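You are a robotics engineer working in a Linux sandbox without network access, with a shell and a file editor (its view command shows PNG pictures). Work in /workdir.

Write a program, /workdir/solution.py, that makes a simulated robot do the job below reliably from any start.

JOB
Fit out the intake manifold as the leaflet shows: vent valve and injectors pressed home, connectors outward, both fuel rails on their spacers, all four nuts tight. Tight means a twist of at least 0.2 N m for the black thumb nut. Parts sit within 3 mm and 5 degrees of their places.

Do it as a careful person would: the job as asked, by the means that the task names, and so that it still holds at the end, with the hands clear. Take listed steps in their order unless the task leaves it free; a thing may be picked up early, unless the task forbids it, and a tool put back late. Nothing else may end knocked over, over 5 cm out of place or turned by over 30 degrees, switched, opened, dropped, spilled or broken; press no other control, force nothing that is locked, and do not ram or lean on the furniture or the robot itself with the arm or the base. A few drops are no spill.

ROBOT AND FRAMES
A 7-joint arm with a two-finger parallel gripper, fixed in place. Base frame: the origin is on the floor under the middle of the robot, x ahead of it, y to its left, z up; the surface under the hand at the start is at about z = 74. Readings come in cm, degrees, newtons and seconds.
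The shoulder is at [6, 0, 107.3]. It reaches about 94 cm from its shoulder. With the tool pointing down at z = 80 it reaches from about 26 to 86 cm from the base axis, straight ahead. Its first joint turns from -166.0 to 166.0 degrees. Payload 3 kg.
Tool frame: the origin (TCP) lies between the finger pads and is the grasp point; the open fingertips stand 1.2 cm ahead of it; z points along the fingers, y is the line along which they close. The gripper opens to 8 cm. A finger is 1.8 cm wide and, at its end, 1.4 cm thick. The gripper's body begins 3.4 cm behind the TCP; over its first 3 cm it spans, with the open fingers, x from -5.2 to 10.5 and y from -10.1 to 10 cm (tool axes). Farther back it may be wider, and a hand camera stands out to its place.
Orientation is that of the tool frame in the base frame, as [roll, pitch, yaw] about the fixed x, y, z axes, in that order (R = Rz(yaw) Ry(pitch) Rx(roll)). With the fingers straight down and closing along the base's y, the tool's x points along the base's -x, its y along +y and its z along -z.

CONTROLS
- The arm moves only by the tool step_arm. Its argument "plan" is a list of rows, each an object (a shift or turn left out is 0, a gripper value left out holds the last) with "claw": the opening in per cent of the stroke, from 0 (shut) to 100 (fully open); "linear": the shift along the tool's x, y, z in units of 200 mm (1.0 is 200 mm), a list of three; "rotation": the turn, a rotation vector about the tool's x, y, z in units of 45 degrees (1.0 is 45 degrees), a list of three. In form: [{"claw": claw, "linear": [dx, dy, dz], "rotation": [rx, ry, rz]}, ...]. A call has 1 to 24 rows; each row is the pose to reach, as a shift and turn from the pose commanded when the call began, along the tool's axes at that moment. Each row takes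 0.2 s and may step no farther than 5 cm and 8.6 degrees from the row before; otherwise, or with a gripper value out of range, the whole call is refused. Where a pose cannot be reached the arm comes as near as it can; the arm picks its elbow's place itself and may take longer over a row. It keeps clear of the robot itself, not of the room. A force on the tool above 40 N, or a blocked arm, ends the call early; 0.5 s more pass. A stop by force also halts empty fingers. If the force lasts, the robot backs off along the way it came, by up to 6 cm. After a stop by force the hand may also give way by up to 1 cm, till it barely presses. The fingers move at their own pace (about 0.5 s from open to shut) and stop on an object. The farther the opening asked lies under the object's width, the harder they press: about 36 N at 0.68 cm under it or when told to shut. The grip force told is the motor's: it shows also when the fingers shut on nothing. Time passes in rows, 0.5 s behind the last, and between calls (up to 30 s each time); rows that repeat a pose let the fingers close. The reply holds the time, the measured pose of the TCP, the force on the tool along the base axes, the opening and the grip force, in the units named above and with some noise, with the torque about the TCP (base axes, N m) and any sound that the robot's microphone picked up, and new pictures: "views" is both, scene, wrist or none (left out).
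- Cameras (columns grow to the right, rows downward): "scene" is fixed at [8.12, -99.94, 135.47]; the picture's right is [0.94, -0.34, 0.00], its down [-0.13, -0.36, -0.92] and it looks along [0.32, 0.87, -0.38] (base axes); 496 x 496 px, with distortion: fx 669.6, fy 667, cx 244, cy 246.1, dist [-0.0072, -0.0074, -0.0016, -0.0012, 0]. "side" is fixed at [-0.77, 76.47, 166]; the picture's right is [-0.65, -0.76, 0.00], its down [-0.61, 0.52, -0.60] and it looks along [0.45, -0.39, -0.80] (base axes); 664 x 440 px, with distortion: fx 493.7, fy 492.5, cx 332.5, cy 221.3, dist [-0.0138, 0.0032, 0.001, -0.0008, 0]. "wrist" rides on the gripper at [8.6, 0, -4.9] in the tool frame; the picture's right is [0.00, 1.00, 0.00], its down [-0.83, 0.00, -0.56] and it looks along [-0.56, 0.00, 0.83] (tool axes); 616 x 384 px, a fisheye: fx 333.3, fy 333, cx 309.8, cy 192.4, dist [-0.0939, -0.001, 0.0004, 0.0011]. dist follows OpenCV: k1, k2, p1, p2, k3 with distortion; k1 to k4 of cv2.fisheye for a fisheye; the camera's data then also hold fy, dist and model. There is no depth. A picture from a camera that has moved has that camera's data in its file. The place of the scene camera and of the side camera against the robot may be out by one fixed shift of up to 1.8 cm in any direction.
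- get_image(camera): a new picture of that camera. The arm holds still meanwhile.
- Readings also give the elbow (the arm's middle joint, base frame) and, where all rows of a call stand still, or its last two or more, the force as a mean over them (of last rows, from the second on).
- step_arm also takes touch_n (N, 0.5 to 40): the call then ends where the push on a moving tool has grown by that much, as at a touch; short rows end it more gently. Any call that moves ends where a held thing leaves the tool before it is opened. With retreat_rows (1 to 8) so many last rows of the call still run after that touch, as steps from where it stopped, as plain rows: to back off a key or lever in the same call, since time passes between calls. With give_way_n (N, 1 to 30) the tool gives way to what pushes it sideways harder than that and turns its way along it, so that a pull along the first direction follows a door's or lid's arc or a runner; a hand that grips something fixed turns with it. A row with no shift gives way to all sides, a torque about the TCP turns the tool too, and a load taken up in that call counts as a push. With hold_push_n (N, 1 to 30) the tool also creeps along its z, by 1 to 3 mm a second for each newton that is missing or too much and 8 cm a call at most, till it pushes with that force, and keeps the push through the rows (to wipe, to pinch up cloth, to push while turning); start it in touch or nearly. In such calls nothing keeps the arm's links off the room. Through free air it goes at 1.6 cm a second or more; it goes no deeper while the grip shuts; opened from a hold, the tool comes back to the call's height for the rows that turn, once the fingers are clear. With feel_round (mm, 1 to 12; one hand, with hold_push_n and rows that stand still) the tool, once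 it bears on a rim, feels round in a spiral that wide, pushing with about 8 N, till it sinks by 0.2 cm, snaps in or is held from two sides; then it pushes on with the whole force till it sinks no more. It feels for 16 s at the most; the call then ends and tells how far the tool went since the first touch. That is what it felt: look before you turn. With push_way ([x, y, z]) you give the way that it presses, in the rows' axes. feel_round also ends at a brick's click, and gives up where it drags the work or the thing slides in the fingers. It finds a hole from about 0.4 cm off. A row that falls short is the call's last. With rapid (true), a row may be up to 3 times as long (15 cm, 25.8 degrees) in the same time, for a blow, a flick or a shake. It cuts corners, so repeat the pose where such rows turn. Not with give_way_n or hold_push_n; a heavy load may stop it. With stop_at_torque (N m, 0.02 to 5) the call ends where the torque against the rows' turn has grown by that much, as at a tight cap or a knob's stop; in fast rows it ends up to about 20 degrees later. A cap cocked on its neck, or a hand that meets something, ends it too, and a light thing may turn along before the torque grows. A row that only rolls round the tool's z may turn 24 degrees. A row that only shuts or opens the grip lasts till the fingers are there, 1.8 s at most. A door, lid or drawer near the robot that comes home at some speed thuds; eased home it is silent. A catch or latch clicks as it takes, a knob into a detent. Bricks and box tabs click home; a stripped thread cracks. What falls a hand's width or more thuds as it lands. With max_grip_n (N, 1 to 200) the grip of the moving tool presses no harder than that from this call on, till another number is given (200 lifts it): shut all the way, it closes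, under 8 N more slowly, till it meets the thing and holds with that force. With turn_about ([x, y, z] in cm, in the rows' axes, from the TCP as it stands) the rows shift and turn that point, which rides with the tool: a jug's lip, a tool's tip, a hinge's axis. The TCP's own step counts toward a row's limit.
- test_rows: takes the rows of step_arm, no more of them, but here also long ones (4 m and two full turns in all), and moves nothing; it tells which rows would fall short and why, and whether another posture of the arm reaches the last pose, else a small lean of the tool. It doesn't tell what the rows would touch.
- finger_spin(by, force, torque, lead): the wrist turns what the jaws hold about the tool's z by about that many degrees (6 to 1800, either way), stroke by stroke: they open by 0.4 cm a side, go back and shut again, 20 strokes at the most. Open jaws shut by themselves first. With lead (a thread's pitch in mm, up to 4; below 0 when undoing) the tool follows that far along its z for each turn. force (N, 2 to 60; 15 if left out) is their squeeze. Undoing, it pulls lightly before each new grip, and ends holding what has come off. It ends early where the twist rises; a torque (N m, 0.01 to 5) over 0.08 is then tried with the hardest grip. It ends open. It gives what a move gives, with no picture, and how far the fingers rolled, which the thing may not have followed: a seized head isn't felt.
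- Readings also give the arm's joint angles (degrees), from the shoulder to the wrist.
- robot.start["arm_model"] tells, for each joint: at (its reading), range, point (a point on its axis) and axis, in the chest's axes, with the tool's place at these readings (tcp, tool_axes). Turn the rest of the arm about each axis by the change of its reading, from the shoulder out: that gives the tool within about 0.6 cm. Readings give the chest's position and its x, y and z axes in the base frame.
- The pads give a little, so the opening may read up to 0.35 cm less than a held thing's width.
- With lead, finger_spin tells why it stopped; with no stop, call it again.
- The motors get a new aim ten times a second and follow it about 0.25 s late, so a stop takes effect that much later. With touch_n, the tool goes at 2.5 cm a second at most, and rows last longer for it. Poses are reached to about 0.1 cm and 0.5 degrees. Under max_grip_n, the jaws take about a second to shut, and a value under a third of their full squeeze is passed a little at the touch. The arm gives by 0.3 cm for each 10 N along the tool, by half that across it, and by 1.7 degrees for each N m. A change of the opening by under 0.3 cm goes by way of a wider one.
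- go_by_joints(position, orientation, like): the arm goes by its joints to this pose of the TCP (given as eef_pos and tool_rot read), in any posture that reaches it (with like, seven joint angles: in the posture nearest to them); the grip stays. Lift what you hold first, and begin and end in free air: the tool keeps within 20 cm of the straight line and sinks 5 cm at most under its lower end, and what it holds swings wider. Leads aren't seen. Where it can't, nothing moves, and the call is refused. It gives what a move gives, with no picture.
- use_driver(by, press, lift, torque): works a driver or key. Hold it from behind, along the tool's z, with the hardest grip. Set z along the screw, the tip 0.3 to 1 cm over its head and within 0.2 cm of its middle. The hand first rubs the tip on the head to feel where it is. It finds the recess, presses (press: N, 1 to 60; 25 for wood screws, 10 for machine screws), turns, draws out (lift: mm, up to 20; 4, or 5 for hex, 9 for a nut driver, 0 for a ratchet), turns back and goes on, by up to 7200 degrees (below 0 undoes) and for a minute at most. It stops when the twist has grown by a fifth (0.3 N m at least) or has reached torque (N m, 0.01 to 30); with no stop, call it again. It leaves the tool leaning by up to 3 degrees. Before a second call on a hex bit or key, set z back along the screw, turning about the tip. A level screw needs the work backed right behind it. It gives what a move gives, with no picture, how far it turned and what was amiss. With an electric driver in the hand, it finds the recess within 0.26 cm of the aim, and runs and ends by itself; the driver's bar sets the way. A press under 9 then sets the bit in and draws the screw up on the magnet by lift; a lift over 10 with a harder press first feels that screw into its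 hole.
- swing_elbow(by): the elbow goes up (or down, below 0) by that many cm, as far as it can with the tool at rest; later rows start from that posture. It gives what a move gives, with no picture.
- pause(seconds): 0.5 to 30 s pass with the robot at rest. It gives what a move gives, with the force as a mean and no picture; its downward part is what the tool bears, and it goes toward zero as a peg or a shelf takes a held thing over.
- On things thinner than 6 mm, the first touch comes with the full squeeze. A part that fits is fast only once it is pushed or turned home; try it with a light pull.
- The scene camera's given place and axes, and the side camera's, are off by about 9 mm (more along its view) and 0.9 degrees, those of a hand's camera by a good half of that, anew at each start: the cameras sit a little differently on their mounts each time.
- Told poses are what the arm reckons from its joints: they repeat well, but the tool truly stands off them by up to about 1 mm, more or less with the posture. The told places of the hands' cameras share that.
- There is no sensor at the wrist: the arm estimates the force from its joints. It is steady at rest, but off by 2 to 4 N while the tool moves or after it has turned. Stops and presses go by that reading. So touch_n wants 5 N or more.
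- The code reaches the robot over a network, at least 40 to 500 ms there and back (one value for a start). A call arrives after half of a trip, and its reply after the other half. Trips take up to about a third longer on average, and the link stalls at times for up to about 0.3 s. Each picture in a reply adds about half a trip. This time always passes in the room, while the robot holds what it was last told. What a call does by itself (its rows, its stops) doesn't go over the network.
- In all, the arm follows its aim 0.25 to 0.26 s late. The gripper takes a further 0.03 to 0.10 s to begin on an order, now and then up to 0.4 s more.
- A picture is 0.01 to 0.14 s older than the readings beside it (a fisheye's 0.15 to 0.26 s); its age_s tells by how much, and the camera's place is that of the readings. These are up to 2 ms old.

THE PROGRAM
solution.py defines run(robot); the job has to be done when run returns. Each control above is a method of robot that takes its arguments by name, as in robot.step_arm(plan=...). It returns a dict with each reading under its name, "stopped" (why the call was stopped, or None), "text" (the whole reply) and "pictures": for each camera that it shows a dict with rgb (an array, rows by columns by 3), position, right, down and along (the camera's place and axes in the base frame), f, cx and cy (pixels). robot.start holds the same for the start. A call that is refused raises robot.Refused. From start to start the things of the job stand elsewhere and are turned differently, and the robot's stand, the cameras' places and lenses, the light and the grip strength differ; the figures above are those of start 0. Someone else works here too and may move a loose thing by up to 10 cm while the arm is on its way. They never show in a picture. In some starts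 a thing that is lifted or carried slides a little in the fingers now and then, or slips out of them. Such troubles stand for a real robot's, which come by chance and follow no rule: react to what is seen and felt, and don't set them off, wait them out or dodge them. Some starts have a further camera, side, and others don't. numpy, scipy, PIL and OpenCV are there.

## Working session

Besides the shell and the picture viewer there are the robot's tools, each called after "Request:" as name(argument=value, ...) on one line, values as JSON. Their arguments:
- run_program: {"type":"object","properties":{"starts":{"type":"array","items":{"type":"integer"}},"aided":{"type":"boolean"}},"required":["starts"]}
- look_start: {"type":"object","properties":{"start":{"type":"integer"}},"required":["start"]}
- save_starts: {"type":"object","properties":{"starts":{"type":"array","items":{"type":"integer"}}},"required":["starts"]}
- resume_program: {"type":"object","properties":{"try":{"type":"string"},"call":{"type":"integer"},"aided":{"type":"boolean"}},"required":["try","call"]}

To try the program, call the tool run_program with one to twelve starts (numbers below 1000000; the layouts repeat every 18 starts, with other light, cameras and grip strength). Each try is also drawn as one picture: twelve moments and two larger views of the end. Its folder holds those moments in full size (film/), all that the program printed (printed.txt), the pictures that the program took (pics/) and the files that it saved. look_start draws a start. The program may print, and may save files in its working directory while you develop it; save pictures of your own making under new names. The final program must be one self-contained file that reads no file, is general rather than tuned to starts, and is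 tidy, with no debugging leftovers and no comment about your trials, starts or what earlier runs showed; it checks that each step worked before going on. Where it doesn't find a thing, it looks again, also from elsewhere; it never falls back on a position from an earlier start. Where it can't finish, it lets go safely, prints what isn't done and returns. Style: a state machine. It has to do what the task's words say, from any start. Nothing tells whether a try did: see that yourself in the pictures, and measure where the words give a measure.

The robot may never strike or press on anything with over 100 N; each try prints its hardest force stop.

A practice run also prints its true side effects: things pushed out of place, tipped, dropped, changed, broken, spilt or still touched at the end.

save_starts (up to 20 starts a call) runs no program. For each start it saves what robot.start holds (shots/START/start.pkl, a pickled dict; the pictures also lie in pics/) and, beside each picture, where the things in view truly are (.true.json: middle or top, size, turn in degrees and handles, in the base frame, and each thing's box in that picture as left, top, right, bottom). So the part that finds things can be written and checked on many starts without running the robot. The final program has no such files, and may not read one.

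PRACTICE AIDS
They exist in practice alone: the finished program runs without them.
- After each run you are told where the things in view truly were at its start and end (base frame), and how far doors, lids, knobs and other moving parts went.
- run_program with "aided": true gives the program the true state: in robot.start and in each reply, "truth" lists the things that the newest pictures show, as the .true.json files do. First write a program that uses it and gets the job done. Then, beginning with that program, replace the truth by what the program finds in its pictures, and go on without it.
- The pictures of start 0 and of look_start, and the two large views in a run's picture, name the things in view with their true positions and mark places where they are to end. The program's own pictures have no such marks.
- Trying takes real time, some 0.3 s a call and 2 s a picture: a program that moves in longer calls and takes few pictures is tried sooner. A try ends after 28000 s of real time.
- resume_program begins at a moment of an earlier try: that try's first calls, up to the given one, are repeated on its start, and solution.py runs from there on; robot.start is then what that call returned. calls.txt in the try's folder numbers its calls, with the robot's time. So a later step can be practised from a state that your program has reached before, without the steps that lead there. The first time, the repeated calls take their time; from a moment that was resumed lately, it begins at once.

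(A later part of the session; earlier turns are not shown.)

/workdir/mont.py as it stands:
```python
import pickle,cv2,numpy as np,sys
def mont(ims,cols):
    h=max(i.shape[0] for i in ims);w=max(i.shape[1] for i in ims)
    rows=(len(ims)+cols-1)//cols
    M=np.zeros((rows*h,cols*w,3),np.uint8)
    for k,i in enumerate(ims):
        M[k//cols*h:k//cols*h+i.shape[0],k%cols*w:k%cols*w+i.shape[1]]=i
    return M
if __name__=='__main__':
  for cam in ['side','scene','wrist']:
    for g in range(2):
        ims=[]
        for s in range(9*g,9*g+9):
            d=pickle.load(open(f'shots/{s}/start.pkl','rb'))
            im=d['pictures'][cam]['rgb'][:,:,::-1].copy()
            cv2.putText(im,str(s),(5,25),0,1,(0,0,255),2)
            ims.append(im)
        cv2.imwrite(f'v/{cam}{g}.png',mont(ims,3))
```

```bash
cd /workdir && cat src/i_job.py; cat ex/dev.py ex/devrun.py; cat ex/e_rail.py ex/e4.py
```

```text
# -------------------------------------------------------------------------------- job

State = enum.Enum("State", "LOCATE SURVEY CHOOSE PICK SEARCH MOVE_ASIDE TOW RIGHT FIT TIGHTEN CHECK ADJUST RECOVER LEAVE DONE")

SURVEY_TARGETS = [(-12, -12), (-35, -5), (-28, 22), (0, 20), (28, 22), (38, -5), (14, -12)]  # about the manifold


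class Job:
    """The state machine. Each state is a method that returns the next one."""

    def __init__(self, robot):
        self.robot, self.arm, self.steps = robot, Arm(robot), leaflet_steps()
        self.hand = self.world = self.planner = None
        self.thing = self.grasp = None  # the part being dealt with, and how it is to be taken
        self.bound_for = []             # the seats it may go to; none if it is only to be moved
        self.unchecked = []             # parts whose seats are to be looked at
        self.inspected = False          # whether all that the rails will cover has been looked at once more
        self.gone_over = False          # whether all nuts have been tried once more
        self.views = []
        self.surveys = 0
        self.tries = collections.Counter()  # how often each state was entered since a seat was last filled

    def run(self):
        state = State.LOCATE
        while state is not State.DONE:
            note("==", state.name, self.thing.shape.name if self.thing else "", job=self)  #dev
            self.tries[state] += 1
            self.listen()
            try:
                state = getattr(self, state.name.lower())()
            except (Setback, self.robot.Refused) as trouble:
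                note("SETBACK", trouble)  #dev
                state = State.DONE if state is State.LEAVE or not self.hand else State.RECOVER
        undone = collections.Counter(seat.shape.name for step in self.steps for seat in step if not seat.sound)
        print("Not done: " + ", ".join(f"{n} x {name}" for name, n in undone.items()) if undone else "The manifold is fitted out.")

    @property
    def seats(self):
        """The empty seats of the leaflet's first step that has any."""
        return next(filter(None, ([seat for seat in step if not seat.done] for step in self.steps)), [])

    @property
    def home(self):
        return self.world.frame @ self.thing.seat.pose

    def listen(self):
        """A snap tells that the valve or injector nearest the hand has gone home, a pop that it has come loose."""
        while self.arm.sounds and self.world:
            sound, place = self.arm.sounds.pop(0)
            seat = min(self.steps[0] + self.steps[1], key=lambda s: norm(level(self.world.frame(s.pose.p) - place)))
            seat.fast = sound == "snap"

    def overlook(self, target, distance, turned, lean):
        """A picture from high above the bench, where nothing is in the way."""
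        for more in (0, 10, 20, 30, 40):
            goal = viewpoint(target, distance, heading(target - self.arm.chain.shoulder) + turned, lean + more)
            path = self.arm.sweep(goal)[0]
            if path:
                self.arm.glide(path, opening=8, rest=2, look=True)
                break
        return self.arm.picture()

    def candidates(self):
        """Parts worth taking next, the most urgent first, each with the seats it may go to and the cost allowed."""
        def gap(thing, others):
            return clearance([Pose(thing.middle - 2 * UP)], PROBE, others, 30.0)[0]

        world, seats, coming, small = self.world, self.seats, [], []
        for step in self.steps:
            coming = coming + [seat for seat in step if not seat.done]
            for thing in world.loose(step[0].shape) if coming and step[0].shape is not RAIL else ():
                small.append(thing)
                if thing.hemmed is None:
                    thing.hemmed = self.planner.hemmed_in(thing, coming)
        due = sorted(world.loose(seats[0].shape), key=lambda t: gap(t, [world.casting]))
        yield from ((t, [], np.inf) for t in small if t.hemmed and t not in due)
        yield from ((t, seats, np.inf) for t in due if t.hemmed)
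        yield from ((t, seats, limit) for limit in (CARRY, np.inf) for t in due if not t.hemmed)
        yield from ((t, [], np.inf) for t in small if due and t not in due and gap(t, due) < 6)

    def locate(self):
        """Finds the manifold and, by it, how the camera sits on the hand."""
        arm, foot = self.arm, level(self.arm.chain.shoulder) + BENCH_HEIGHT * UP
        for azimuth in sorted((0, 40, -40, 80, -80), key=lambda a: abs(a - heading(arm.pose.p - foot))):
            frame, _ = find_manifold(self.overlook(foot + turn(UP, azimuth) @ EX * 50, 50, 0, 15))
            if frame:
                views = [self.overlook(frame.p, 46, 0, 10)]
                frame, count = find_manifold(views[0])
                if count > 6:
                    break
        else:
            raise Setback("the manifold is not in sight")
        across = wrap(heading(frame.R[:, 1]) - heading(frame.p - foot))
        views += [self.overlook(frame(6.5 * UP), 34, turned, lean) for turned, lean in ((-80, 25), (85, 25), (165, 15), (across, 42))]
        frame, mount = align(frame, views)
        self.world = World(frame)
        self.hand = Hand(arm, Sight(self.world, views[0]))
        self.planner = self.hand.planner
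        self.views = views + [self.overlook(frame([u, v, 0]), 38, 0, 8) for u, v in SURVEY_TARGETS]
        for view in self.views:
            view.remount(mount)
        arm.mount = self.hand.sight.calibrate(self.views, mount)
        return State.SURVEY

    def survey(self):
        """Takes stock of the bench, each time from other places. A part that is missing may be in a seat."""
        self.surveys += 1
        self.thing = None
        if not self.views:
            turned, spread = (45, -45)[self.surveys % 2], (1.0, 0.8, 1.25)[self.surveys % 3]
            self.views = [self.hand.look(self.world.frame([spread * u, spread * v, 2]), 36, side * turned, 15)
                          for side in (1, -1) for u, v in SURVEY_TARGETS[::side]]
        views, self.views = self.views, []
        self.hand.surveyor.take_stock(views)
        self.unchecked += [Thing(seat.shape, self.world.frame @ seat.pose, seat=seat)
                           for seat in self.seats if not self.world.loose(seat.shape)]
        return State.CHOOSE

    def choose(self):
        """Settles on what to do next."""
        if self.seats and self.seats[0].shape is RAIL and not self.inspected:
            covered = [np.sign(rail.seat.pose.p[1]) for rail in self.world.fitted(RAIL)]
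            self.unchecked += [t for t in self.world.things if t.seat and np.sign(t.seat.pose.p[1]) not in covered]
            self.inspected = True
        if not self.seats and not self.gone_over:
            self.unchecked, self.gone_over = self.world.fitted(NUT), True
            for nut in self.unchecked:
                nut.seat.fast = False
        if self.unchecked:
            self.thing = min(self.unchecked, key=lambda t: norm(t.middle - self.arm.pose.p))
            self.unchecked.remove(self.thing)
            return State.CHECK
        if not self.seats or self.tries[State.PICK] > 25:
            return State.LEAVE
        for self.thing, self.bound_for, limit in self.candidates():
            self.grasp = self.planner.grasp(self.thing, self.bound_for, limit)
            if self.grasp:
                return State.PICK
        return State.SURVEY if self.tries[State.SURVEY] < 3 else State.LEAVE

    def pick(self):
        """Looks at the part from close by, since it may have been moved, and takes it."""
        hand, planner, thing = self.hand, self.planner, self.thing
        planner.failed.append(self.grasp.pose)
        if not hand.confirm(thing, hand.approach(thing, self.grasp)):
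            return State.SEARCH
        planner.failed.remove(self.grasp.pose)
        grasp = planner.grasp(thing, self.bound_for)
        if not grasp:
            return State.CHOOSE
        note("grasp c%.1f w%.1f/%.1f" % (grasp.cost, grasp.width, grasp.opening), grasp.direct, tool=grasp.pose)  #dev
        planner.failed.append(grasp.pose)
        as_planned = hand.pick(thing, grasp)
        if as_planned:
            planner.failed.remove(grasp.pose)
        if norm(thing.middle - grasp.pose.p) > 10:
            return State.TOW
        hand.lift()
        return State.RIGHT if grasp.direct and as_planned else State.MOVE_ASIDE

    def search(self):
        """Finds the part anew, about where it was last."""
        self.world.things = self.world.others(self.thing)
        found = self.hand.search(self.thing.shape, self.thing.middle)
        return State.CHOOSE if found or self.tries[State.SURVEY] >= 3 else State.SURVEY

    def move_aside(self):
        self.hand.put_down()
        return State.SEARCH

    def tow(self):
        self.arm.move(*self.planner.towing(self.thing, self.seats), step=0.5, rest=1, touch_n=15)
        self.hand.release()
        return State.SEARCH

    def right(self):
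        for _ in range(4):
            cost, degrees = self.planner.righting(self.thing, self.hand.hold, self.seats)
            if degrees is None:
                break
            self.hand.right(degrees)
        return State.FIT

    def fit(self):
        hand, arm, thing = self.hand, self.arm, self.thing
        for _ in range(3):
            placing = self.planner.placing(thing, hand.hold, self.seats)
            if not np.isfinite(placing.cost):
                break
            note("placing c%.1f" % placing.cost, placing.seat.pose.p, tool=placing.pose)  #dev
            goal, seat = hand.line_up(placing), placing.seat
            went_in = hand.insert(goal, seat)
            note("home", went_in, np.round(arm.pose.p - goal.p, 2), *[s for s, _ in arm.sounds])  #dev
            if went_in:
                thing.seat = seat
                hand.release()
                return State.TIGHTEN if thing.shape is NUT else State.CHECK
            hand.shift((goal.p[2] + seat.depth + 2.4 - arm.aim.p[2]) * UP, step=0.5)
            self.planner.failed.append(goal)
        return State.MOVE_ASIDE

    def tighten(self):
        self.thing.seat.fast = self.hand.tighten(self.thing, self.home)
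        return State.CHECK

    def check(self):
        """Looks at a fitted part, and has it put right if it is not fast, home, upright and facing outward."""
        thing, seat, shape, home = self.thing, self.thing.seat, self.thing.shape, self.home
        known, was_done = thing in self.world.things, seat.done
        if not self.hand.measure(thing, home):
            thing.seat, seat.done, seat.sound, seat.fast = None, False, False, False
            return State.SEARCH if known else State.CHOOSE
        if not known:
            self.world.things.append(thing)
        rise = (thing.pose(shape.points) - home(shape.points))[:, 2]
        askew = not shape.round and abs(wrap(heading(thing.pose.R[:, 1]) - heading(home.R[:, 1]))) > 2.7
        seat.sound = rise.mean() < 0.2 and rise.max() < 0.6 and not askew and (seat.fast or shape in (SPACER, RAIL))
        seat.done = seat.sound or seat.corrections >= 4
        if seat.done:
            if not was_done:
                self.tries.clear()
            return State.CHOOSE
        seat.corrections += 1
        if shape is RAIL or (rise.mean() > 0.5 and seat.corrections == 3):
            thing.seat = None
            return State.CHOOSE
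        return State.TIGHTEN if shape is NUT else State.ADJUST

    def adjust(self):
        self.hand.adjust(self.thing, self.home)
        self.thing.seat.fast = True
        return State.CHECK

    def recover(self):
        """Gets the hand clear and empty, and finds again the part that it dealt with."""
        hand, arm, thing = self.hand, self.arm, self.thing
        if self.tries[State.RECOVER] > 20:
            return State.LEAVE
        if hand.part and arm.gap > EMPTY:
            arm.grip()
            if arm.gap > EMPTY:
                arm.move(arm.aim.shifted(2 * UP), step=0.7)
                return State.MOVE_ASIDE
        if hand.part:
            hand.release()
            self.inspected &= thing.shape is not RAIL
            below = [seat for seat in self.bound_for if norm(level(self.world.frame(seat.pose.p) - thing.pose.p)) < 1.5]
            thing.seat = below[0] if below else None
        else:
            if arm.squeeze > 2:
                arm.open(arm.gap + 2 * SLACK)
            arm.move(arm.aim.shifted(-4 * arm.aim.axis), step=1.5)
        return State.CHOOSE if not thing else State.CHECK if thing.seat else State.SEARCH

    def leave(self):
        """Sets down what the hand may still hold, and takes it clear of the work."""
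        if self.hand.part:
            self.arm.move(self.arm.aim.shifted((self.world.bench - self.arm.aim.p[2]) * UP), step=0.4, touch_n=7)
            self.hand.release()
        self.hand.travel(self.planner.viewpoint(self.world.frame.p, 45), opening=8, rest=2)
        return State.DONE


def run(robot):
    Job(robot).run()
import pickle, time as _time, sys as _sys
LOG=open('log.txt','w',buffering=1)
class Rec:
    def __init__(s,robot):
        s.r=robot; s.start=robot.start; s.Refused=robot.Refused; s.f=open('log.pkl','wb'); s.n=0; s.tag=''; s.t0=_time.time(); s.last=robot.start; s.truth=robot.start.get('truth')
        pickle.dump(dict(robot.start,tag='start',n=0),s.f)
    def __getattr__(s,name):
        fn=getattr(s.r,name)
        def call(**a):
            t=_time.time(); o=fn(**a); s.n+=1
            if o.get('truth'): s.truth=o['truth']
            if 'eef_pos' in o: s.last=o
            d=dict(o,tag=s.tag,n=s.n,call=name,args=a)
            for k in ('eef_pos','tool_rot','finger_gap','joint angles'): d.setdefault(k,s.last[k])
            pickle.dump(d,s.f); s.f.flush()
            x={k:v for k,v in a.items() if k not in('plan','views','position','orientation','like')}
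            if 'eef_pos' in o:
                print('  #%d %s%s%s %s t=%.0f/%.0f(%.1f) p=%s F=%s gap=%.2f/%.0f %s'%(s.n,'' if name=='step_arm' else name,len(a.get('plan',[])) or '','P' if o.get('pictures') else '',x or '',o['time_s'],_time.time()-s.t0,_time.time()-t,o['eef_pos'],o['wrist_force'],o['finger_gap'],o['grip_force'],(o['stopped'] or '')[:70]),
                 {k:v for k,v in o.items() if k not in KN and not k.startswith('stopped')} or '',file=LOG)
            else: print('  #%d %s %s'%(s.n,name,o['text'][:200] if name!='get_image' else ''),file=LOG)
            return o
        return call
KN=['stopped', 'text', 'time_s', 'eef_pos', 'tool_rot', 'wrist_force', 'torque', 'finger_gap', 'grip_force', 'joint angles', 'elbow', "joints allow a turn about the tool's z of", 'chest position', 'chest axes', 'truth', 'pictures', 'tag','mean force']
def jpath(arm,goal):
    q,st=arm.chain.inverse([goal])
    if not np.isfinite(st[0]): print('unreachable',goal.p,q,file=LOG); return None
    p,R,_,_=arm.chain.forward(np.linspace(arm.joints,q[0],30)[1:-1])
    z=np.linspace(arm.aim.p[2],goal.p[2],30)[1:-1]; p[:,2]=np.maximum(p[:,2],z)
    arm.want=q[0]
    return [Pose(a,b) for a,b in zip(p,R)]+[goal]
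def go(arm,goal,**kw):
    path=jpath(arm,goal)
    if path:
        arm.glide(path,**kw); print('    q',arm.joints,arm.want.round(0),np.round(goal.apart(arm.pose),2),file=LOG)
    return path
def tru(robot,name,near):
    l=[t for t in robot.truth or [] if name in t['name']]
    if l:
        t=min(l,key=lambda t:norm(np.array(t['centre'])-near)); print('    truth',t['name'],t['centre'],t['yaw'],t['tilt'],t['foot_top_z'],file=LOG); return np.array(t['centre'])

import os,traceback
np.set_printoptions(precision=2,suppress=True,linewidth=170)
DEV={}
def note(*a,job=None,shape=None,pose=None,tool=None):
    r=DEV.get('robot'); a=list(a)
    if job: DEV['job']=job; r.tag=a[1]; a.append('t=%.0f'%r.last['time_s']); dump(job,a[1])
    w=DEV['job'].world
    if tool is not None:
        R=w.frame.R.T@tool.R; a+=[w.frame.local(tool.p).round(1),'h%d p%d r%d'%(heading(np.cross(R[:,1],UP)),np.degrees(np.arcsin(R[2,0])),np.degrees(np.arcsin(R[2,1])))]
    if shape is not None:
        c=pose(shape.middle); a+=['at',w.frame.local(c).round(1),'t%.0f'%angle(pose.axis,UP)]
        l=[t for t in r.truth or [] if shape.name in t['name'] and norm(t['centre']-c)<3]
        if l:
            t=min(l,key=lambda t:norm(t['centre']-c)); a+=['TRUE',(t['centre']-c)@DEV['job'].arm.pose.R,'t%s y%s/%.0f'%(t['tilt'],t['yaw'],heading(pose.R[:,0]))]
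        DEV.setdefault('fits',open('fits.pkl','ab')); pickle.dump((r.n,a[0],shape.name,pose.p,pose.R),DEV['fits']); DEV['fits'].flush()
    print(*a,file=LOG)
SHAPES={s.name:s for s in (INJECTOR,VALVE,SPACER,NUT,RAIL,RACK,BOARD,BLOCK,LEAFLET,PEGS)}
def dump(job,state):
    if not job.world or job.world.mat is None: return
    w=job.world; seats=sum(job.steps,[]); P=lambda o:(o.p,o.R)
    d=dict(n=DEV['robot'].n,state=state,time=DEV['robot'].last['time_s'],pos=DEV['robot'].last['eef_pos'],frame=P(w.frame),mat=w.mat,mount=P(job.arm.mount),gain=job.hand.sight.gain,done=[s.done for s in seats],
           things=[(t.shape.name,P(t.pose),seats.index(t.seat) if t.seat else None) for t in w.things[2:]])
    with open('states.pkl','ab') as f: pickle.dump(d,f)
def restore(job,d):
    w=job.world=World(Pose(*d['frame'])); w.mat=d['mat']; seats=sum(job.steps,[])
    for s,x in zip(seats,d['done']): s.done=s.sound=s.fast=x
    for n,p,k in d['things']:
        w.things.append(Thing(SHAPES[n],Pose(*p))); w.things[-1].seat=None if k is None else seats[k]
    si=Sight.__new__(Sight); si.world=w; si.gain=d['gain']; job.arm.mount=Pose(*d['mount']); job.arm.view=None
    job.hand=Hand(job.arm,si); job.planner=job.hand.planner
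def states(folder):
    out=[]
    try:
        f=open(folder+'/states.pkl','rb')
        while True: out.append(pickle.load(f))
    except Exception: return out
def run(robot):
    import glob
    robot=DEV['robot']=Rec(robot); job=Job(robot)
    if robot.start['time_s']>1:
        s=os.getcwd().split('_start')[-1].split('_')[0]
        c=[d for f in glob.glob(f'/workdir/runs/*_start{s}')+glob.glob(f'/workdir/runs/*_start{s}_*') for d in states(f) if d['state']=='CHOOSE']
        d=min(c,key=lambda d:norm(np.array(d['pos'])-robot.start['eef_pos'])+abs(d['time']-robot.start['time_s'])/100)
        print('resume',d['n'],d['time'],robot.start['time_s'],file=LOG); restore(job,d); job.locate=lambda:State.CHOOSE; robot.n=d['n']
    if 'STOP' in globals():
        ch=job.choose; job.choose=lambda:State.LEAVE if STOP(job) else ch()
    try: job.run()
    except Exception: print(traceback.format_exc(),file=LOG); print(traceback.format_exc()[-600:])
def setup(robot,run,n):
    robot=DEV['robot']=Rec(robot); job=DEV['job']=Job(robot)
    d=[d for d in states('/workdir/runs/'+run) if d['n']<=n][-1]; restore(job,d); robot.n=n
    return robot,job
def lastfit(run,n,kind):
    f=open(f'/workdir/runs/{run}/fits.pkl','rb'); L=[]
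    try:
        while True: L.append(pickle.load(f))
    except Exception: pass
    x=[x for x in L if x[0]<=n and x[1].startswith(kind)][-1]
    f=open(f'/workdir/runs/{run}/log.pkl','rb')
    while True:
        o=pickle.load(f)
        if o['n']==x[0]: break
    return Pose(o["eef_pos"], Rotation.from_euler("xyz", o["tool_rot"], degrees=True).as_matrix()).inverse()@Pose(x[3],x[4])
def run(robot):
    robot,job=setup(robot,'016_start11',493); arm,hand,w=job.arm,job.hand,job.world
    rail=w.loose(RAIL)[0]; seat=job.seats[0]; hand.part=rail; hand.hold=Pose(*pickle.load(open('/workdir/tmp/hold11.pkl','rb')))
    true=(w.frame@seat.pose).shifted([.22,.19,0]); rng=np.random.default_rng(1)
    for k in range(18):
        e=rng.normal(size=3)*[.16,.16,.5]
        goal=aligned(RAIL,hand.hold,true@Pose([e[0],e[1],0],turn(UP,e[2])),arm.aim)
        arm.move(goal.shifted(3.3*UP),step=.5,rest=3,look=True); hand.see_hold(10)
        goal=aligned(RAIL,hand.hold,true@Pose([e[0],e[1],0],turn(UP,e[2])),arm.aim)
        arm.move(goal.shifted(2.8*UP),step=.3,rest=2); sag=(arm.aim.p-arm.pose.p)[2]; f0=arm.force
        t=np.arange(21); rows=[goal.turned(turn(UP,.7*np.sin(a*0.63)),goal.p).shifted([.2*np.cos(a*.9),.2*np.sin(a*.9),z+sag]) for a,z in zip(t,np.linspace(2.25,1.8,21))]
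        arm.send(rows+[goal.shifted((1.8+sag)*UP)]*3,look=True); hand.see_hold(10)
        ears=true.local(rail.pose(EARS))[:,2]-1.6
        print(e.round(2),'err',np.hypot(e[0],e[1]+np.array([-1,1])*e[2]*.195).round(2),'ears',ears.round(2),'F',(arm.force-f0).round(0),(arm.stopped or '')[:50],*[s for s,_ in arm.sounds],file=LOG)
        arm.move(arm.pose.shifted(1.5*UP),step=.3)
```

```bash
cd /workdir; echo ....; cat fv.py; echo ...; cat ls.py; echo ...; cat an.py; ls runs | tail -30
```

```text
....
from dv import *
# fv.py run filter(kind:name) [from:to] size cols : overlays of logged fits
SH={s.name:s for s in (INJECTOR,VALVE,SPACER,NUT,RAIL,RACK,BOARD,BLOCK,LEAFLET,PEGS)}
def pk(f):
    f=open(f,'rb'); L=[]
    while True:
        try: L.append(pickle.load(f))
        except Exception: return L
def state(run,n):
    D=pk(f'runs/{run}/states.pkl'); d=([D[0]]+[x for x in D if x['n']<=n])[-1]
    w=World(Pose(*d['frame'])); w.mat=d['mat']; steps=leaflet_steps(); seats=sum(steps,[])
    for s,x in zip(seats,d['done']): s.done=x
    for nm,p,k in d['things']:
        w.things.append(Thing(SH[nm],Pose(*p))); w.things[-1].seat=None if k is None else seats[k]
    si=Sight.__new__(Sight); si.world=w; si.gain=d['gain']
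    return w,si,Pose(*d['mount']),steps
class R0: pass
def planner(run,n):
    w,si,m,steps=state(run,n); L=pk(f'runs/{run}/log.pkl'); r=R0(); r.start=L[0]; arm=Arm(r); arm.mount=m
    arm.read([o for o in L if o['n']<=n and 'wrist_force' in o][-1]); arm.aim=arm.pose
    return w,si,arm,Planner(w,arm),steps
def desc(w,o):
    R=w.frame.R.T@o.R
    return '%s h%d p%d r%d'%(w.frame.local(o.p).round(1),heading(np.cross(R[:,1],UP)),np.degrees(np.arcsin(R[2,0])),np.degrees(np.arcsin(R[2,1])))
if __name__=='__main__':
    run=sys.argv[1]; kind,name=sys.argv[2].split(':'); a,b=map(int,sys.argv[3].split(':')); V=views(run); ims=[]
    for n,k,nm,p,R in pk(f'runs/{run}/fits.pkl'):
        if k.startswith(kind) and name in nm and a<=n<=b:
            w,si,m,_=state(run,n); pose=Pose(p,R); sk=[t for t in w.things if t.shape.name==nm]
            for v in [v for v in V if v.n<=n][-(2 if k.startswith('check') else 1):]:
                v.remount(m); ims.append(label(overlay(si,SH[nm],pose,v,sk,int(sys.argv[4])),'%d %s'%(n,k)))
    save(mont(ims,int(sys.argv[5])))
...
import sys,re
# ls.py run [from:to call] [v]: compact log ; default only anomalies
run=sys.argv[1]; a,b=map(int,sys.argv[2].split(':')) if len(sys.argv)>2 else (0,9999); mode=sys.argv[3] if len(sys.argv)>3 else 's'
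n=0; out=''
def sq(l): return re.sub(r'\[ ','[',re.sub(r' +\]',']',re.sub(r' +',' ',l)))
for l in open(f'runs/{run}/log.txt'):
    l=l.rstrip(); m=re.match(r'  #(\d+)',l)
    if m: n=int(m[1])
    if not a<=n<=b: continue
    if m:
        if mode=='v': out+='\n '+sq(re.sub(r" t=\S+|'|,|\{'stops so far[^}]*\}|, 'stops so far[^}]*|stopped in ",'',l)).replace('the force on the tool changed by as much as was','TOUCH')[:170]
        continue
    l=sq(l)
    if mode in 'vn': out+='\n'+l; continue
    w=l.split()
    if not w: continue
    if w[0]=='==':
        if w[1]=='PICK': out+='\n%d %s'%(n,w[-2][:3])
        elif w[1] not in('CHOOSE','RIGHT','FIT','CHECK','RECOVER'): out+=' '+w[1]
    elif w[0]=='confirm': out+=' %s%s%s'%(w[2],'/1' if w[1]=='1' else '',re.search(r'at (\[.*?\] t\d+)',l)[1])
    elif w[0]=='grasp': out+=' %s %s%s'%(w[1],w[-2],w[-1] if w[-1]!='r0' else '')
    elif w[0]=='hold': out+=' H%s/%.0f'%(w[1][1:],float(re.search(r'slant (\S+)',l)[1]))
    elif w[0]=='placing': out+=' >%s'%w[1]
    elif w[0]=='line': pass
    elif w[0]=='felt': out+=' felt'
    elif w[0]=='home': out+=' '+l.replace('home True ','')
    elif w[0]=='check': out+=' '+l.split(' at ')[0].replace('check 0','C')+(' '+w[-1] if 'TRUE' in l else '')
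    else: out+=' | '+l
print(out.replace('-0.','-.').replace(' 0.',' .').replace('[0.','[.'))
...
import sys,re,glob,collections
# an.py RUNPREFIX : anomalies only
for d in sorted(glob.glob(f'runs/{sys.argv[1]}*')):
    n=0; C=collections.Counter(); out=[]; cur=''
    for l in open(d+'/log.txt'):
        m=re.match(r'  #(\d+)',l)
        if m: n=int(m[1]); t=re.search(r't=(\d+)/(\d+)',l) or t; continue
        l=re.sub(r'\[ ','[',re.sub(r' +\]',']',re.sub(r' +',' ',l.strip()))); w=l.split()
        if not w: continue
        if w[0]=='==': C[w[1]]+=1; cur=w[1]+':'+w[-2][:3]
        elif w[0] in('SETBACK','Traceback') or l.startswith('home False') or l.startswith('spun False') or 'Error' in l: out.append('   %d %s %s'%(n,cur,l[:130]))
        elif w[0]=='check' and float(w[1])<0.55: out.append('   %d %s %s'%(n,cur,l[:60]))
    print(d[5:],'t=%s/%s'%(t[1],t[2]),' '.join('%s%d'%(k[:4].lower(),C[k]) for k in 'PICK SEARCH SURVEY MOVE_ASIDE TOW ADJUST TIGHTEN RECOVER'.split() if C[k]),open(d+'/printed.txt').read().strip()[-70:]); print('\n'.join(out[:int(sys.argv[2]) if sys.argv[2:] else 12])) if out else 0
011_start36
012_start3
012_start5
013_start12
013_start3
013_start5
013_start8
014_start12
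015_start1
015_start13
015_start14
015_start15
015_start16
015_start17
015_start7
015_start8
016_start0
016_start10
016_start11
016_start12
016_start3
016_start4
016_start6
016_start9
017_start11
018_start11
019_start11
020_start11
021_start11
022_start11
```

View /workdir/start0/pics/000_side.png

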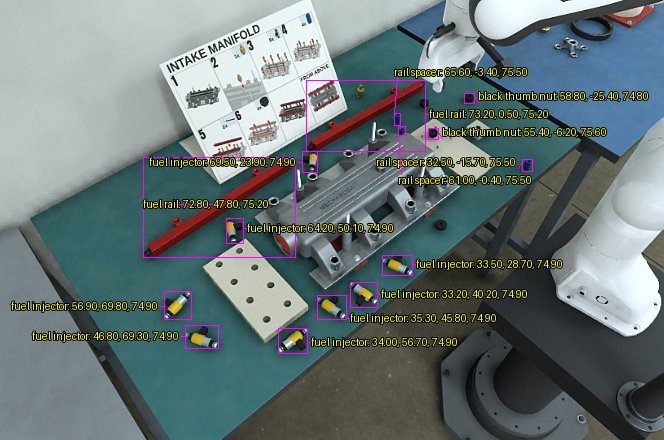

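```bash
cd /workdir && cp -r src tmp/src_v4 && grep -v '^  #' runs/022_start11/log.txt | grep -v '^hold' | cut -c1-150; ls ex; cat dv.py | head -60
```

```text
[0.06 0.13 0.17] err [0.11 0.17] ears [1.42 1.99] F [ 0. -2. -0.] 
[-0.21  0.14  0.22] err [0.23 0.28] ears [1.72 1.88] F [4. 0. 2.] 
[-0.09  0.09  0.18] err [0.1  0.15] ears [1.5  1.97] F [ 4. -0. -2.] 
[0.05 0.   0.27] err [0.07 0.07] ears [1.7  1.87] F [-2. -2. -1.] 
[-0.12 -0.03 -0.24] err [0.12 0.14] ears [1.64 2.07] F [2. 2. 1.] 
[ 0.1   0.01 -0.15] err [0.1 0.1] ears [1.74 1.89] F [ 1. -0. -2.] 
[-0.13 -0.04  0.  ] err [0.13 0.13] ears [1.62 1.89] F [2. 0. 1.] 
[-0.04  0.21  0.5 ] err [0.12 0.31] ears [1.24 2.33] F [ 2. -2.  2.] 
[-0.43 -0.3  -0.09] err [0.52 0.54] ears [2.14 2.36] F [-0. -2. 13.] 
[-0.07  0.03  0.11] err [0.07 0.09] ears [1.48 1.93] F [0. 1. 0.] 
[ 0.34 -0.18 -0.19] err [0.37 0.4 ] ears [1.87 2.19] F [-11.  -1.   8.] 
[0.33 0.1  0.33] err [0.33 0.37] ears [1.57 1.98] F [-1. -8.  1.] 
[-0.08 -0.26  0.08] err [0.29 0.26] ears [1.24 2.15] F [-3.  2.  0.] 
[ 0.02 -0.2  -0.34] err [0.13 0.26] ears [1.51 2.01] F [-2.  2.  1.] 
[-0.01 -0.15 -0.05] err [0.14 0.16] ears [1.58 1.94] F [-1. -1. -2.] 
[ 0.02  0.01 -0.25] err [0.06 0.05] ears [1.67 1.93] F [ 0. -0.  1.] 
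[0.09 0.14 0.16] err [0.15 0.2 ] ears [1.6  1.99] F [ 3. -4. -0.] 
[-0.13  0.12 -0.25] err [0.21 0.15] ears [1.79 1.99] F [3. 2. 2.] 
base.py
dev.py
devrun.py
e1.py
e2.py
e3.py
e4.py
e5.py
e6.py
e7.py
e_rail.py
find.py
"""dev helpers: load logs as Views using the src modules"""
import sys,glob,pickle,types,os,cv2,numpy as np
from mont import mont
np.set_printoptions(precision=2,suppress=True,linewidth=170)
S=types.ModuleType('S'); sys.modules['S']=S; S.LOG=sys.stdout; S.note=lambda *a,**k:print(*a)
for f in sorted(glob.glob('/workdir/src/*.py')): exec(compile(open(f).read(),f,'exec'),S.__dict__)
globals().update({k:v for k,v in S.__dict__.items() if not k.startswith('__')})
def load(r):
    f=open(glob.glob(f'/workdir/runs/{r}')[0]+'/log.pkl','rb'); L=[]
    while True:
        try: L.append(pickle.load(f))
        except Exception: return L
def toolpose(o): return Pose(o['eef_pos'],Rotation.from_euler('xyz',o['tool_rot'],degrees=True).as_matrix())
def views(r,mount=None):
    out=[]
    for o in (load(r) if isinstance(r,str) else r):
        if 'wrist' in o.get('pictures',{}):
            v=View(o['pictures']['wrist'],toolpose(o),o['finger_gap'],mount or Pose()); v.tag=o['tag']; v.o=o; v.n=o.get('n'); out.append(v)
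    return out
def bgr(a,gam=1): return np.ascontiguousarray((255*(np.clip(a,0,255)/255.)**gam).astype(np.uint8)[...,::-1])
def save(im,n='a'): cv2.imwrite(f'/workdir/v/{n}.png',im)
def plane(v,c,w,h,res,ex,ey,grid=0,gam=0.7):
    u=(np.arange(int(w/res)+1)*res-w/2); t=(np.arange(int(h/res)+1)*res-h/2)
    im=bgr(v.sample(v.project(np.array(c)+u[None,:,None]*np.array(ex)+t[:,None,None]*np.array(ey))),gam)
    if grid:
        for a in np.arange(-int(w/2/grid),int(w/2/grid)+1)*grid:
            for b in np.arange(-int(h/2/grid),int(h/2/grid)+1)*grid:
                cv2.circle(im,(int(round((a+w/2)/res)),int(round((b+h/2)/res))),2 if a==0 or b==0 else 1,(255,0,255),-1)
    return im
def label(im,t): cv2.putText(im,str(t),(3,14),0,.5,(0,0,255),1); return im
SUR={int(d.split('start')[1]):os.path.basename(d) for d in glob.glob('/workdir/runs/00[56]_start*')}
SUR=dict(sorted(SUR.items()))
def P6(x): return Pose(x[:3],Rotation.from_rotvec(x[3:6],degrees=True).as_matrix())
def survey(s):
    x=pickle.load(open('/workdir/cals.pkl','rb'))[s]
    return views(SUR[s],P6(x)),Pose(x[6:9],turn(UP,x[9]))
def overlay(si,shape,pose,v,skipped=(),size=300,half=None,gam=.75,im=None):
    pts,n,miss,w=si.edges(shape,pose,v,0.15,skipped); u=v.project(pts); c=v.project(pose(shape.middle))
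    half=half or max(20,1.15*abs(v.project(pose(shape.points))-c).max()); k=size/2/half
    A=np.array([[k,0,size/2-k*c[0]],[0,k,size/2-k*c[1]]])
    im=cv2.warpAffine(bgr(v.rgb*si.gain,gam),A,(size,size),flags=cv2.INTER_CUBIC)
    for p,m,ww in zip(u@A[:,:2].T+A[:,2],miss,w): cv2.circle(im,(int(p[0]*16),int(p[1]*16)),12,(255,0,255) if ww>.3 and abs(m)<1.5 else (0,0,255),-1,cv2.LINE_AA,4)
    return im
def scene(s):
    x=pickle.load(open('/workdir/cals2.pkl','rb'))[s]
    V=[v for v in views(SUR[s],P6(x)) if v.tag!='shut']; w=World(Pose(x[6:9],turn(UP,x[9])))
    return V,w,Sight(w,[v for v in V if v.tag=='scan2'][0]),P6(x)
```

```bash
cd /workdir && cat t15.py; python3 t15.py 2>&1 | tail -50 | cut -c1-170
```

```text
from fv import *
import re
for d in sorted(glob.glob('runs/01[56]*')):
    L=pk(d+'/log.pkl'); lines=[l for l in open(d+'/log.txt') if not l.startswith('  #')]
    ch=[(lines[i-1],next(x for x in lines[i:] if x.startswith('check'))) for i,l in enumerate(lines) if l.startswith('== ADJUST inj')]
    G=[i for i,o in enumerate(L) if o['tag']=='ADJUST' and 'max_grip_n' in o['args'] and o['finger_gap']<1.45]
    for i,(a,b) in zip(G,ch):
        y=lambda o:heading(toolpose(o).R[:,0]); j=i+1
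        while L[j]['grip_force']>5: j+=1
        f=lambda l:re.findall(r'\[(.*?)\]',l)[1].split()[2]+' '+(l.split()[-1].split('/')[0] if 'TRUE' in l else '?')
        print(d[5:],L[i]['n'],'g%.0f'%L[i]['grip_force'],L[i]['finger_gap'],f(a),'->',f(b),'turned',[round(float(wrap(y(L[k])-y(L[i]))),1) for k in (i+1,j-1,j)],'F',L[i]['wrist_force'][:2],*[L[k].get('heard','') for k in range(i,j+2)])
015_start1 221 g21 1.28 -3. y-47.0 -> -1.4 y-45.0 turned [2.5, 2.9, 3.0] F [0.9, -1.2]  pop snap     
015_start1 438 g21 1.28 -2.9 y133.0 -> -0.1 y133.0 turned [2.9, 3.0, 3.0] F [-0.2, 1.5]  pop snap     
015_start13 143 g23 1.24 -3.4 y89.0 -> -2.9 y89.0 turned [3.4, 3.5, 3.5] F [1.7, -4.4]        
015_start13 155 g23 1.27 -2.9 y89.0 -> -1. y91.0 turned [3.0, 3.0, 3.0] F [1.0, -1.2]  pop snap      
015_start14 103 g22 1.25 7.8 y144.0 -> 8.2 y144.0 turned [-7.6, -7.7, -7.8] F [-1.9, 1.9]         
015_start14 116 g22 1.25 8.2 y144.0 -> 8.4 y144.0 turned [-7.8, -7.9, -7.9] F [-0.2, 1.6]         
015_start14 129 g22 1.23 8.4 y144.0 -> 0.6 y136.0 turned [-8.6, -8.6, -8.6] F [-0.8, 0.4]         
015_start15 119 g40 1.22 -3.5 y-93.0 -> -0.6 y-90.0 turned [3.3, 3.3, 3.3] F [-0.5, 1.9]       
015_start15 155 g40 1.22 2.8 y93.0 -> 0.7 y91.0 turned [-2.5, -2.5, -2.5] F [-1.7, 0.0]         
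015_start15 194 g40 1.22 -2.9 y-93.0 -> -1.3 y-91.0 turned [2.7, 2.7, 2.7] F [0.9, -1.7]        
015_start16 165 g35 1.22 -10.8 y124.0 -> 0. y134.0 turned [10.8, 10.7, 10.7] F [0.2, 1.4]         
015_start17 411 g24 1.24 2.7 y93.0 -> 2.1 y92.0 turned [-2.5, -2.5, -2.5] F [-0.1, -0.3]        
015_start7 118 g33 1.21 3.4 y139.0 -> 0.8 y136.0 turned [-3.5, -3.5, -3.5] F [0.4, 1.0]         
015_start8 157 g44 1.24 -11. y-56.0 -> 0. y-45.0 turned [11.0, 11.0, 11.0] F [0.1, 3.0]  pop snap     
015_start8 195 g44 1.24 -3.4 y-48.0 -> -0. y-45.0 turned [3.7, 3.6, 3.6] F [0.8, -2.4]  pop snap    
016_start0 67 g36 1.24 2.9 y92.0 -> -0.4 y90.0 turned [-2.7, -2.8, -2.7] F [0.9, -0.3]   snap     
016_start10 93 g28 1.25 2.2 y93.0 -> -1. y91.0 turned [-2.3, -2.4, -2.4] F [0.0, -1.0]   snap       
016_start10 133 g28 1.23 3.2 y-87.0 -> 3.1 y-87.0 turned [-2.9, -3.0, -3.0] F [0.7, -0.7]        
016_start10 145 g28 1.23 3.1 y-87.0 -> 3. y-87.0 turned [-3.1, -3.2, -3.2] F [0.0, -1.1]        
016_start10 157 g27 1.23 3. y-87.0 -> 3.1 y-87.0 turned [-3.2, -3.2, -3.2] F [2.5, 1.1]         
016_start10 170 g28 1.23 3.1 y-87.0 -> 3.8 y-87.0 turned [-3.0, -3.2, -3.2] F [2.2, 2.6]         
016_start10 464 g28 1.23 3.3 y94.0 -> 4.1 y94.0 turned [-3.0, -3.1, -3.1] F [1.6, 0.5]         
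016_start10 477 g28 1.22 4.1 y94.0 -> 2.9 y94.0 turned [-4.0, -4.0, -4.0] F [-0.9, 0.2]        
016_start10 489 g28 1.23 2.9 y94.0 -> 2.3 y94.0 turned [-2.8, -2.8, -2.9] F [-0.5, 4.3]         
016_start11 85 g39 1.25 4. y-131.0 -> 0.6 y-134.0 turned [-3.6, -3.6, -3.6] F [-0.6, -2.5]        
016_start11 123 g39 1.22 -3. y42.0 -> -1.6 y42.0 turned [2.9, 2.9, 3.0] F [-0.1, 0.3]         
016_start11 215 g39 1.19 3. y47.0 -> -0.2 y44.0 turned [-3.0, -2.9, -2.9] F [0.3, -0.9]          
016_start11 293 g39 1.22 -2.8 y-138.0 -> -2.9 y-138.0 turned [2.6, 2.7, 2.6] F [0.8, -0.9]        
016_start11 305 g39 1.22 -2.9 y-138.0 -> -1.8 y-137.0 turned [3.1, 3.2, 3.3] F [-0.4, -0.6]          
016_start11 428 g39 1.25 -2.7 y43.0 -> 1.1 y45.0 turned [2.7, 2.7, 2.7] F [-0.9, -0.8]  pop snap      
016_start11 525 g39 1.25 -1.5 y-137.0 -> 0. y-135.0 turned [1.5, 1.5, 1.5] F [0.9, 1.1]  pop snap     
016_start12 208 g43 1.21 3.3 y138.0 -> 1.7 y136.0 turned [-3.0, -3.1, -2.9] F [3.8, -1.4]  pop snap    pop 
016_start12 220 g43 1.23 1.7 y136.0 -> -0.6 y134.0 turned [-1.9, -2.0, -2.0] F [0.3, 0.6]    snap     
016_start12 300 g43 1.21 -3. y-48.0 -> -0.2 y-45.0 turned [3.0, 2.9, 2.9] F [1.9, -0.1]        
016_start12 364 g43 1.23 3.6 y137.0 -> -0.2 y134.0 turned [-3.5, -3.5, -3.5] F [2.5, 0.4]  pop snap      
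016_start12 449 g43 1.21 3.5 y138.0 -> 0.1 y135.0 turned [-3.6, -3.7, -3.7] F [0.7, -2.7]        
016_start3 117 g34 1.25 -3.1 y42.0 -> -0.5 y46.0 turned [3.2, 3.3, 3.2] F [3.5, 1.8]  pop snap      
016_start4 302 g42 1.2 -2.9 y133.0 -> 0.6 y136.0 turned [2.6, 2.6, 2.6] F [-2.5, 1.3]  pop snap      
016_start4 406 g42 1.21 -2.7 y132.0 -> -0.9 y132.0 turned [2.5, 2.6, 2.6] F [-1.4, 0.3]         
016_start6 93 g25 1.26 3.3 y93.0 -> 0.5 y90.0 turned [-3.2, -3.2, -3.2] F [0.0, 2.0]  pop snap     
016_start6 188 g26 1.24 -3.7 y-93.0 -> -0.9 y-89.0 turned [3.6, 3.5, 3.5] F [1.0, -3.6]       
016_start9 92 g30 1.23 3. y138.0 -> 3.4 y138.0 turned [-2.8, -2.9, -3.0] F [-2.4, 2.4]           
016_start9 107 g30 1.23 3.4 y138.0 -> 2.5 y138.0 turned [-3.1, -3.2, -3.2] F [-0.1, 0.2]         
016_start9 145 g30 1.23 2.8 y138.0 -> 0.3 y135.0 turned [-2.7, -2.6, -2.6] F [-1.5, 0.6]         
016_start9 328 g30 1.23 -2.4 y132.0 -> -0.6 y134.0 turned [2.2, 2.1, 2.1] F [-3.5, -0.4] snap        
016_start9 414 g31 1.23 2.7 y138.0 -> 0.3 y136.0 turned [-2.6, -2.8, -2.8] F [-2.0, 2.5]         
```

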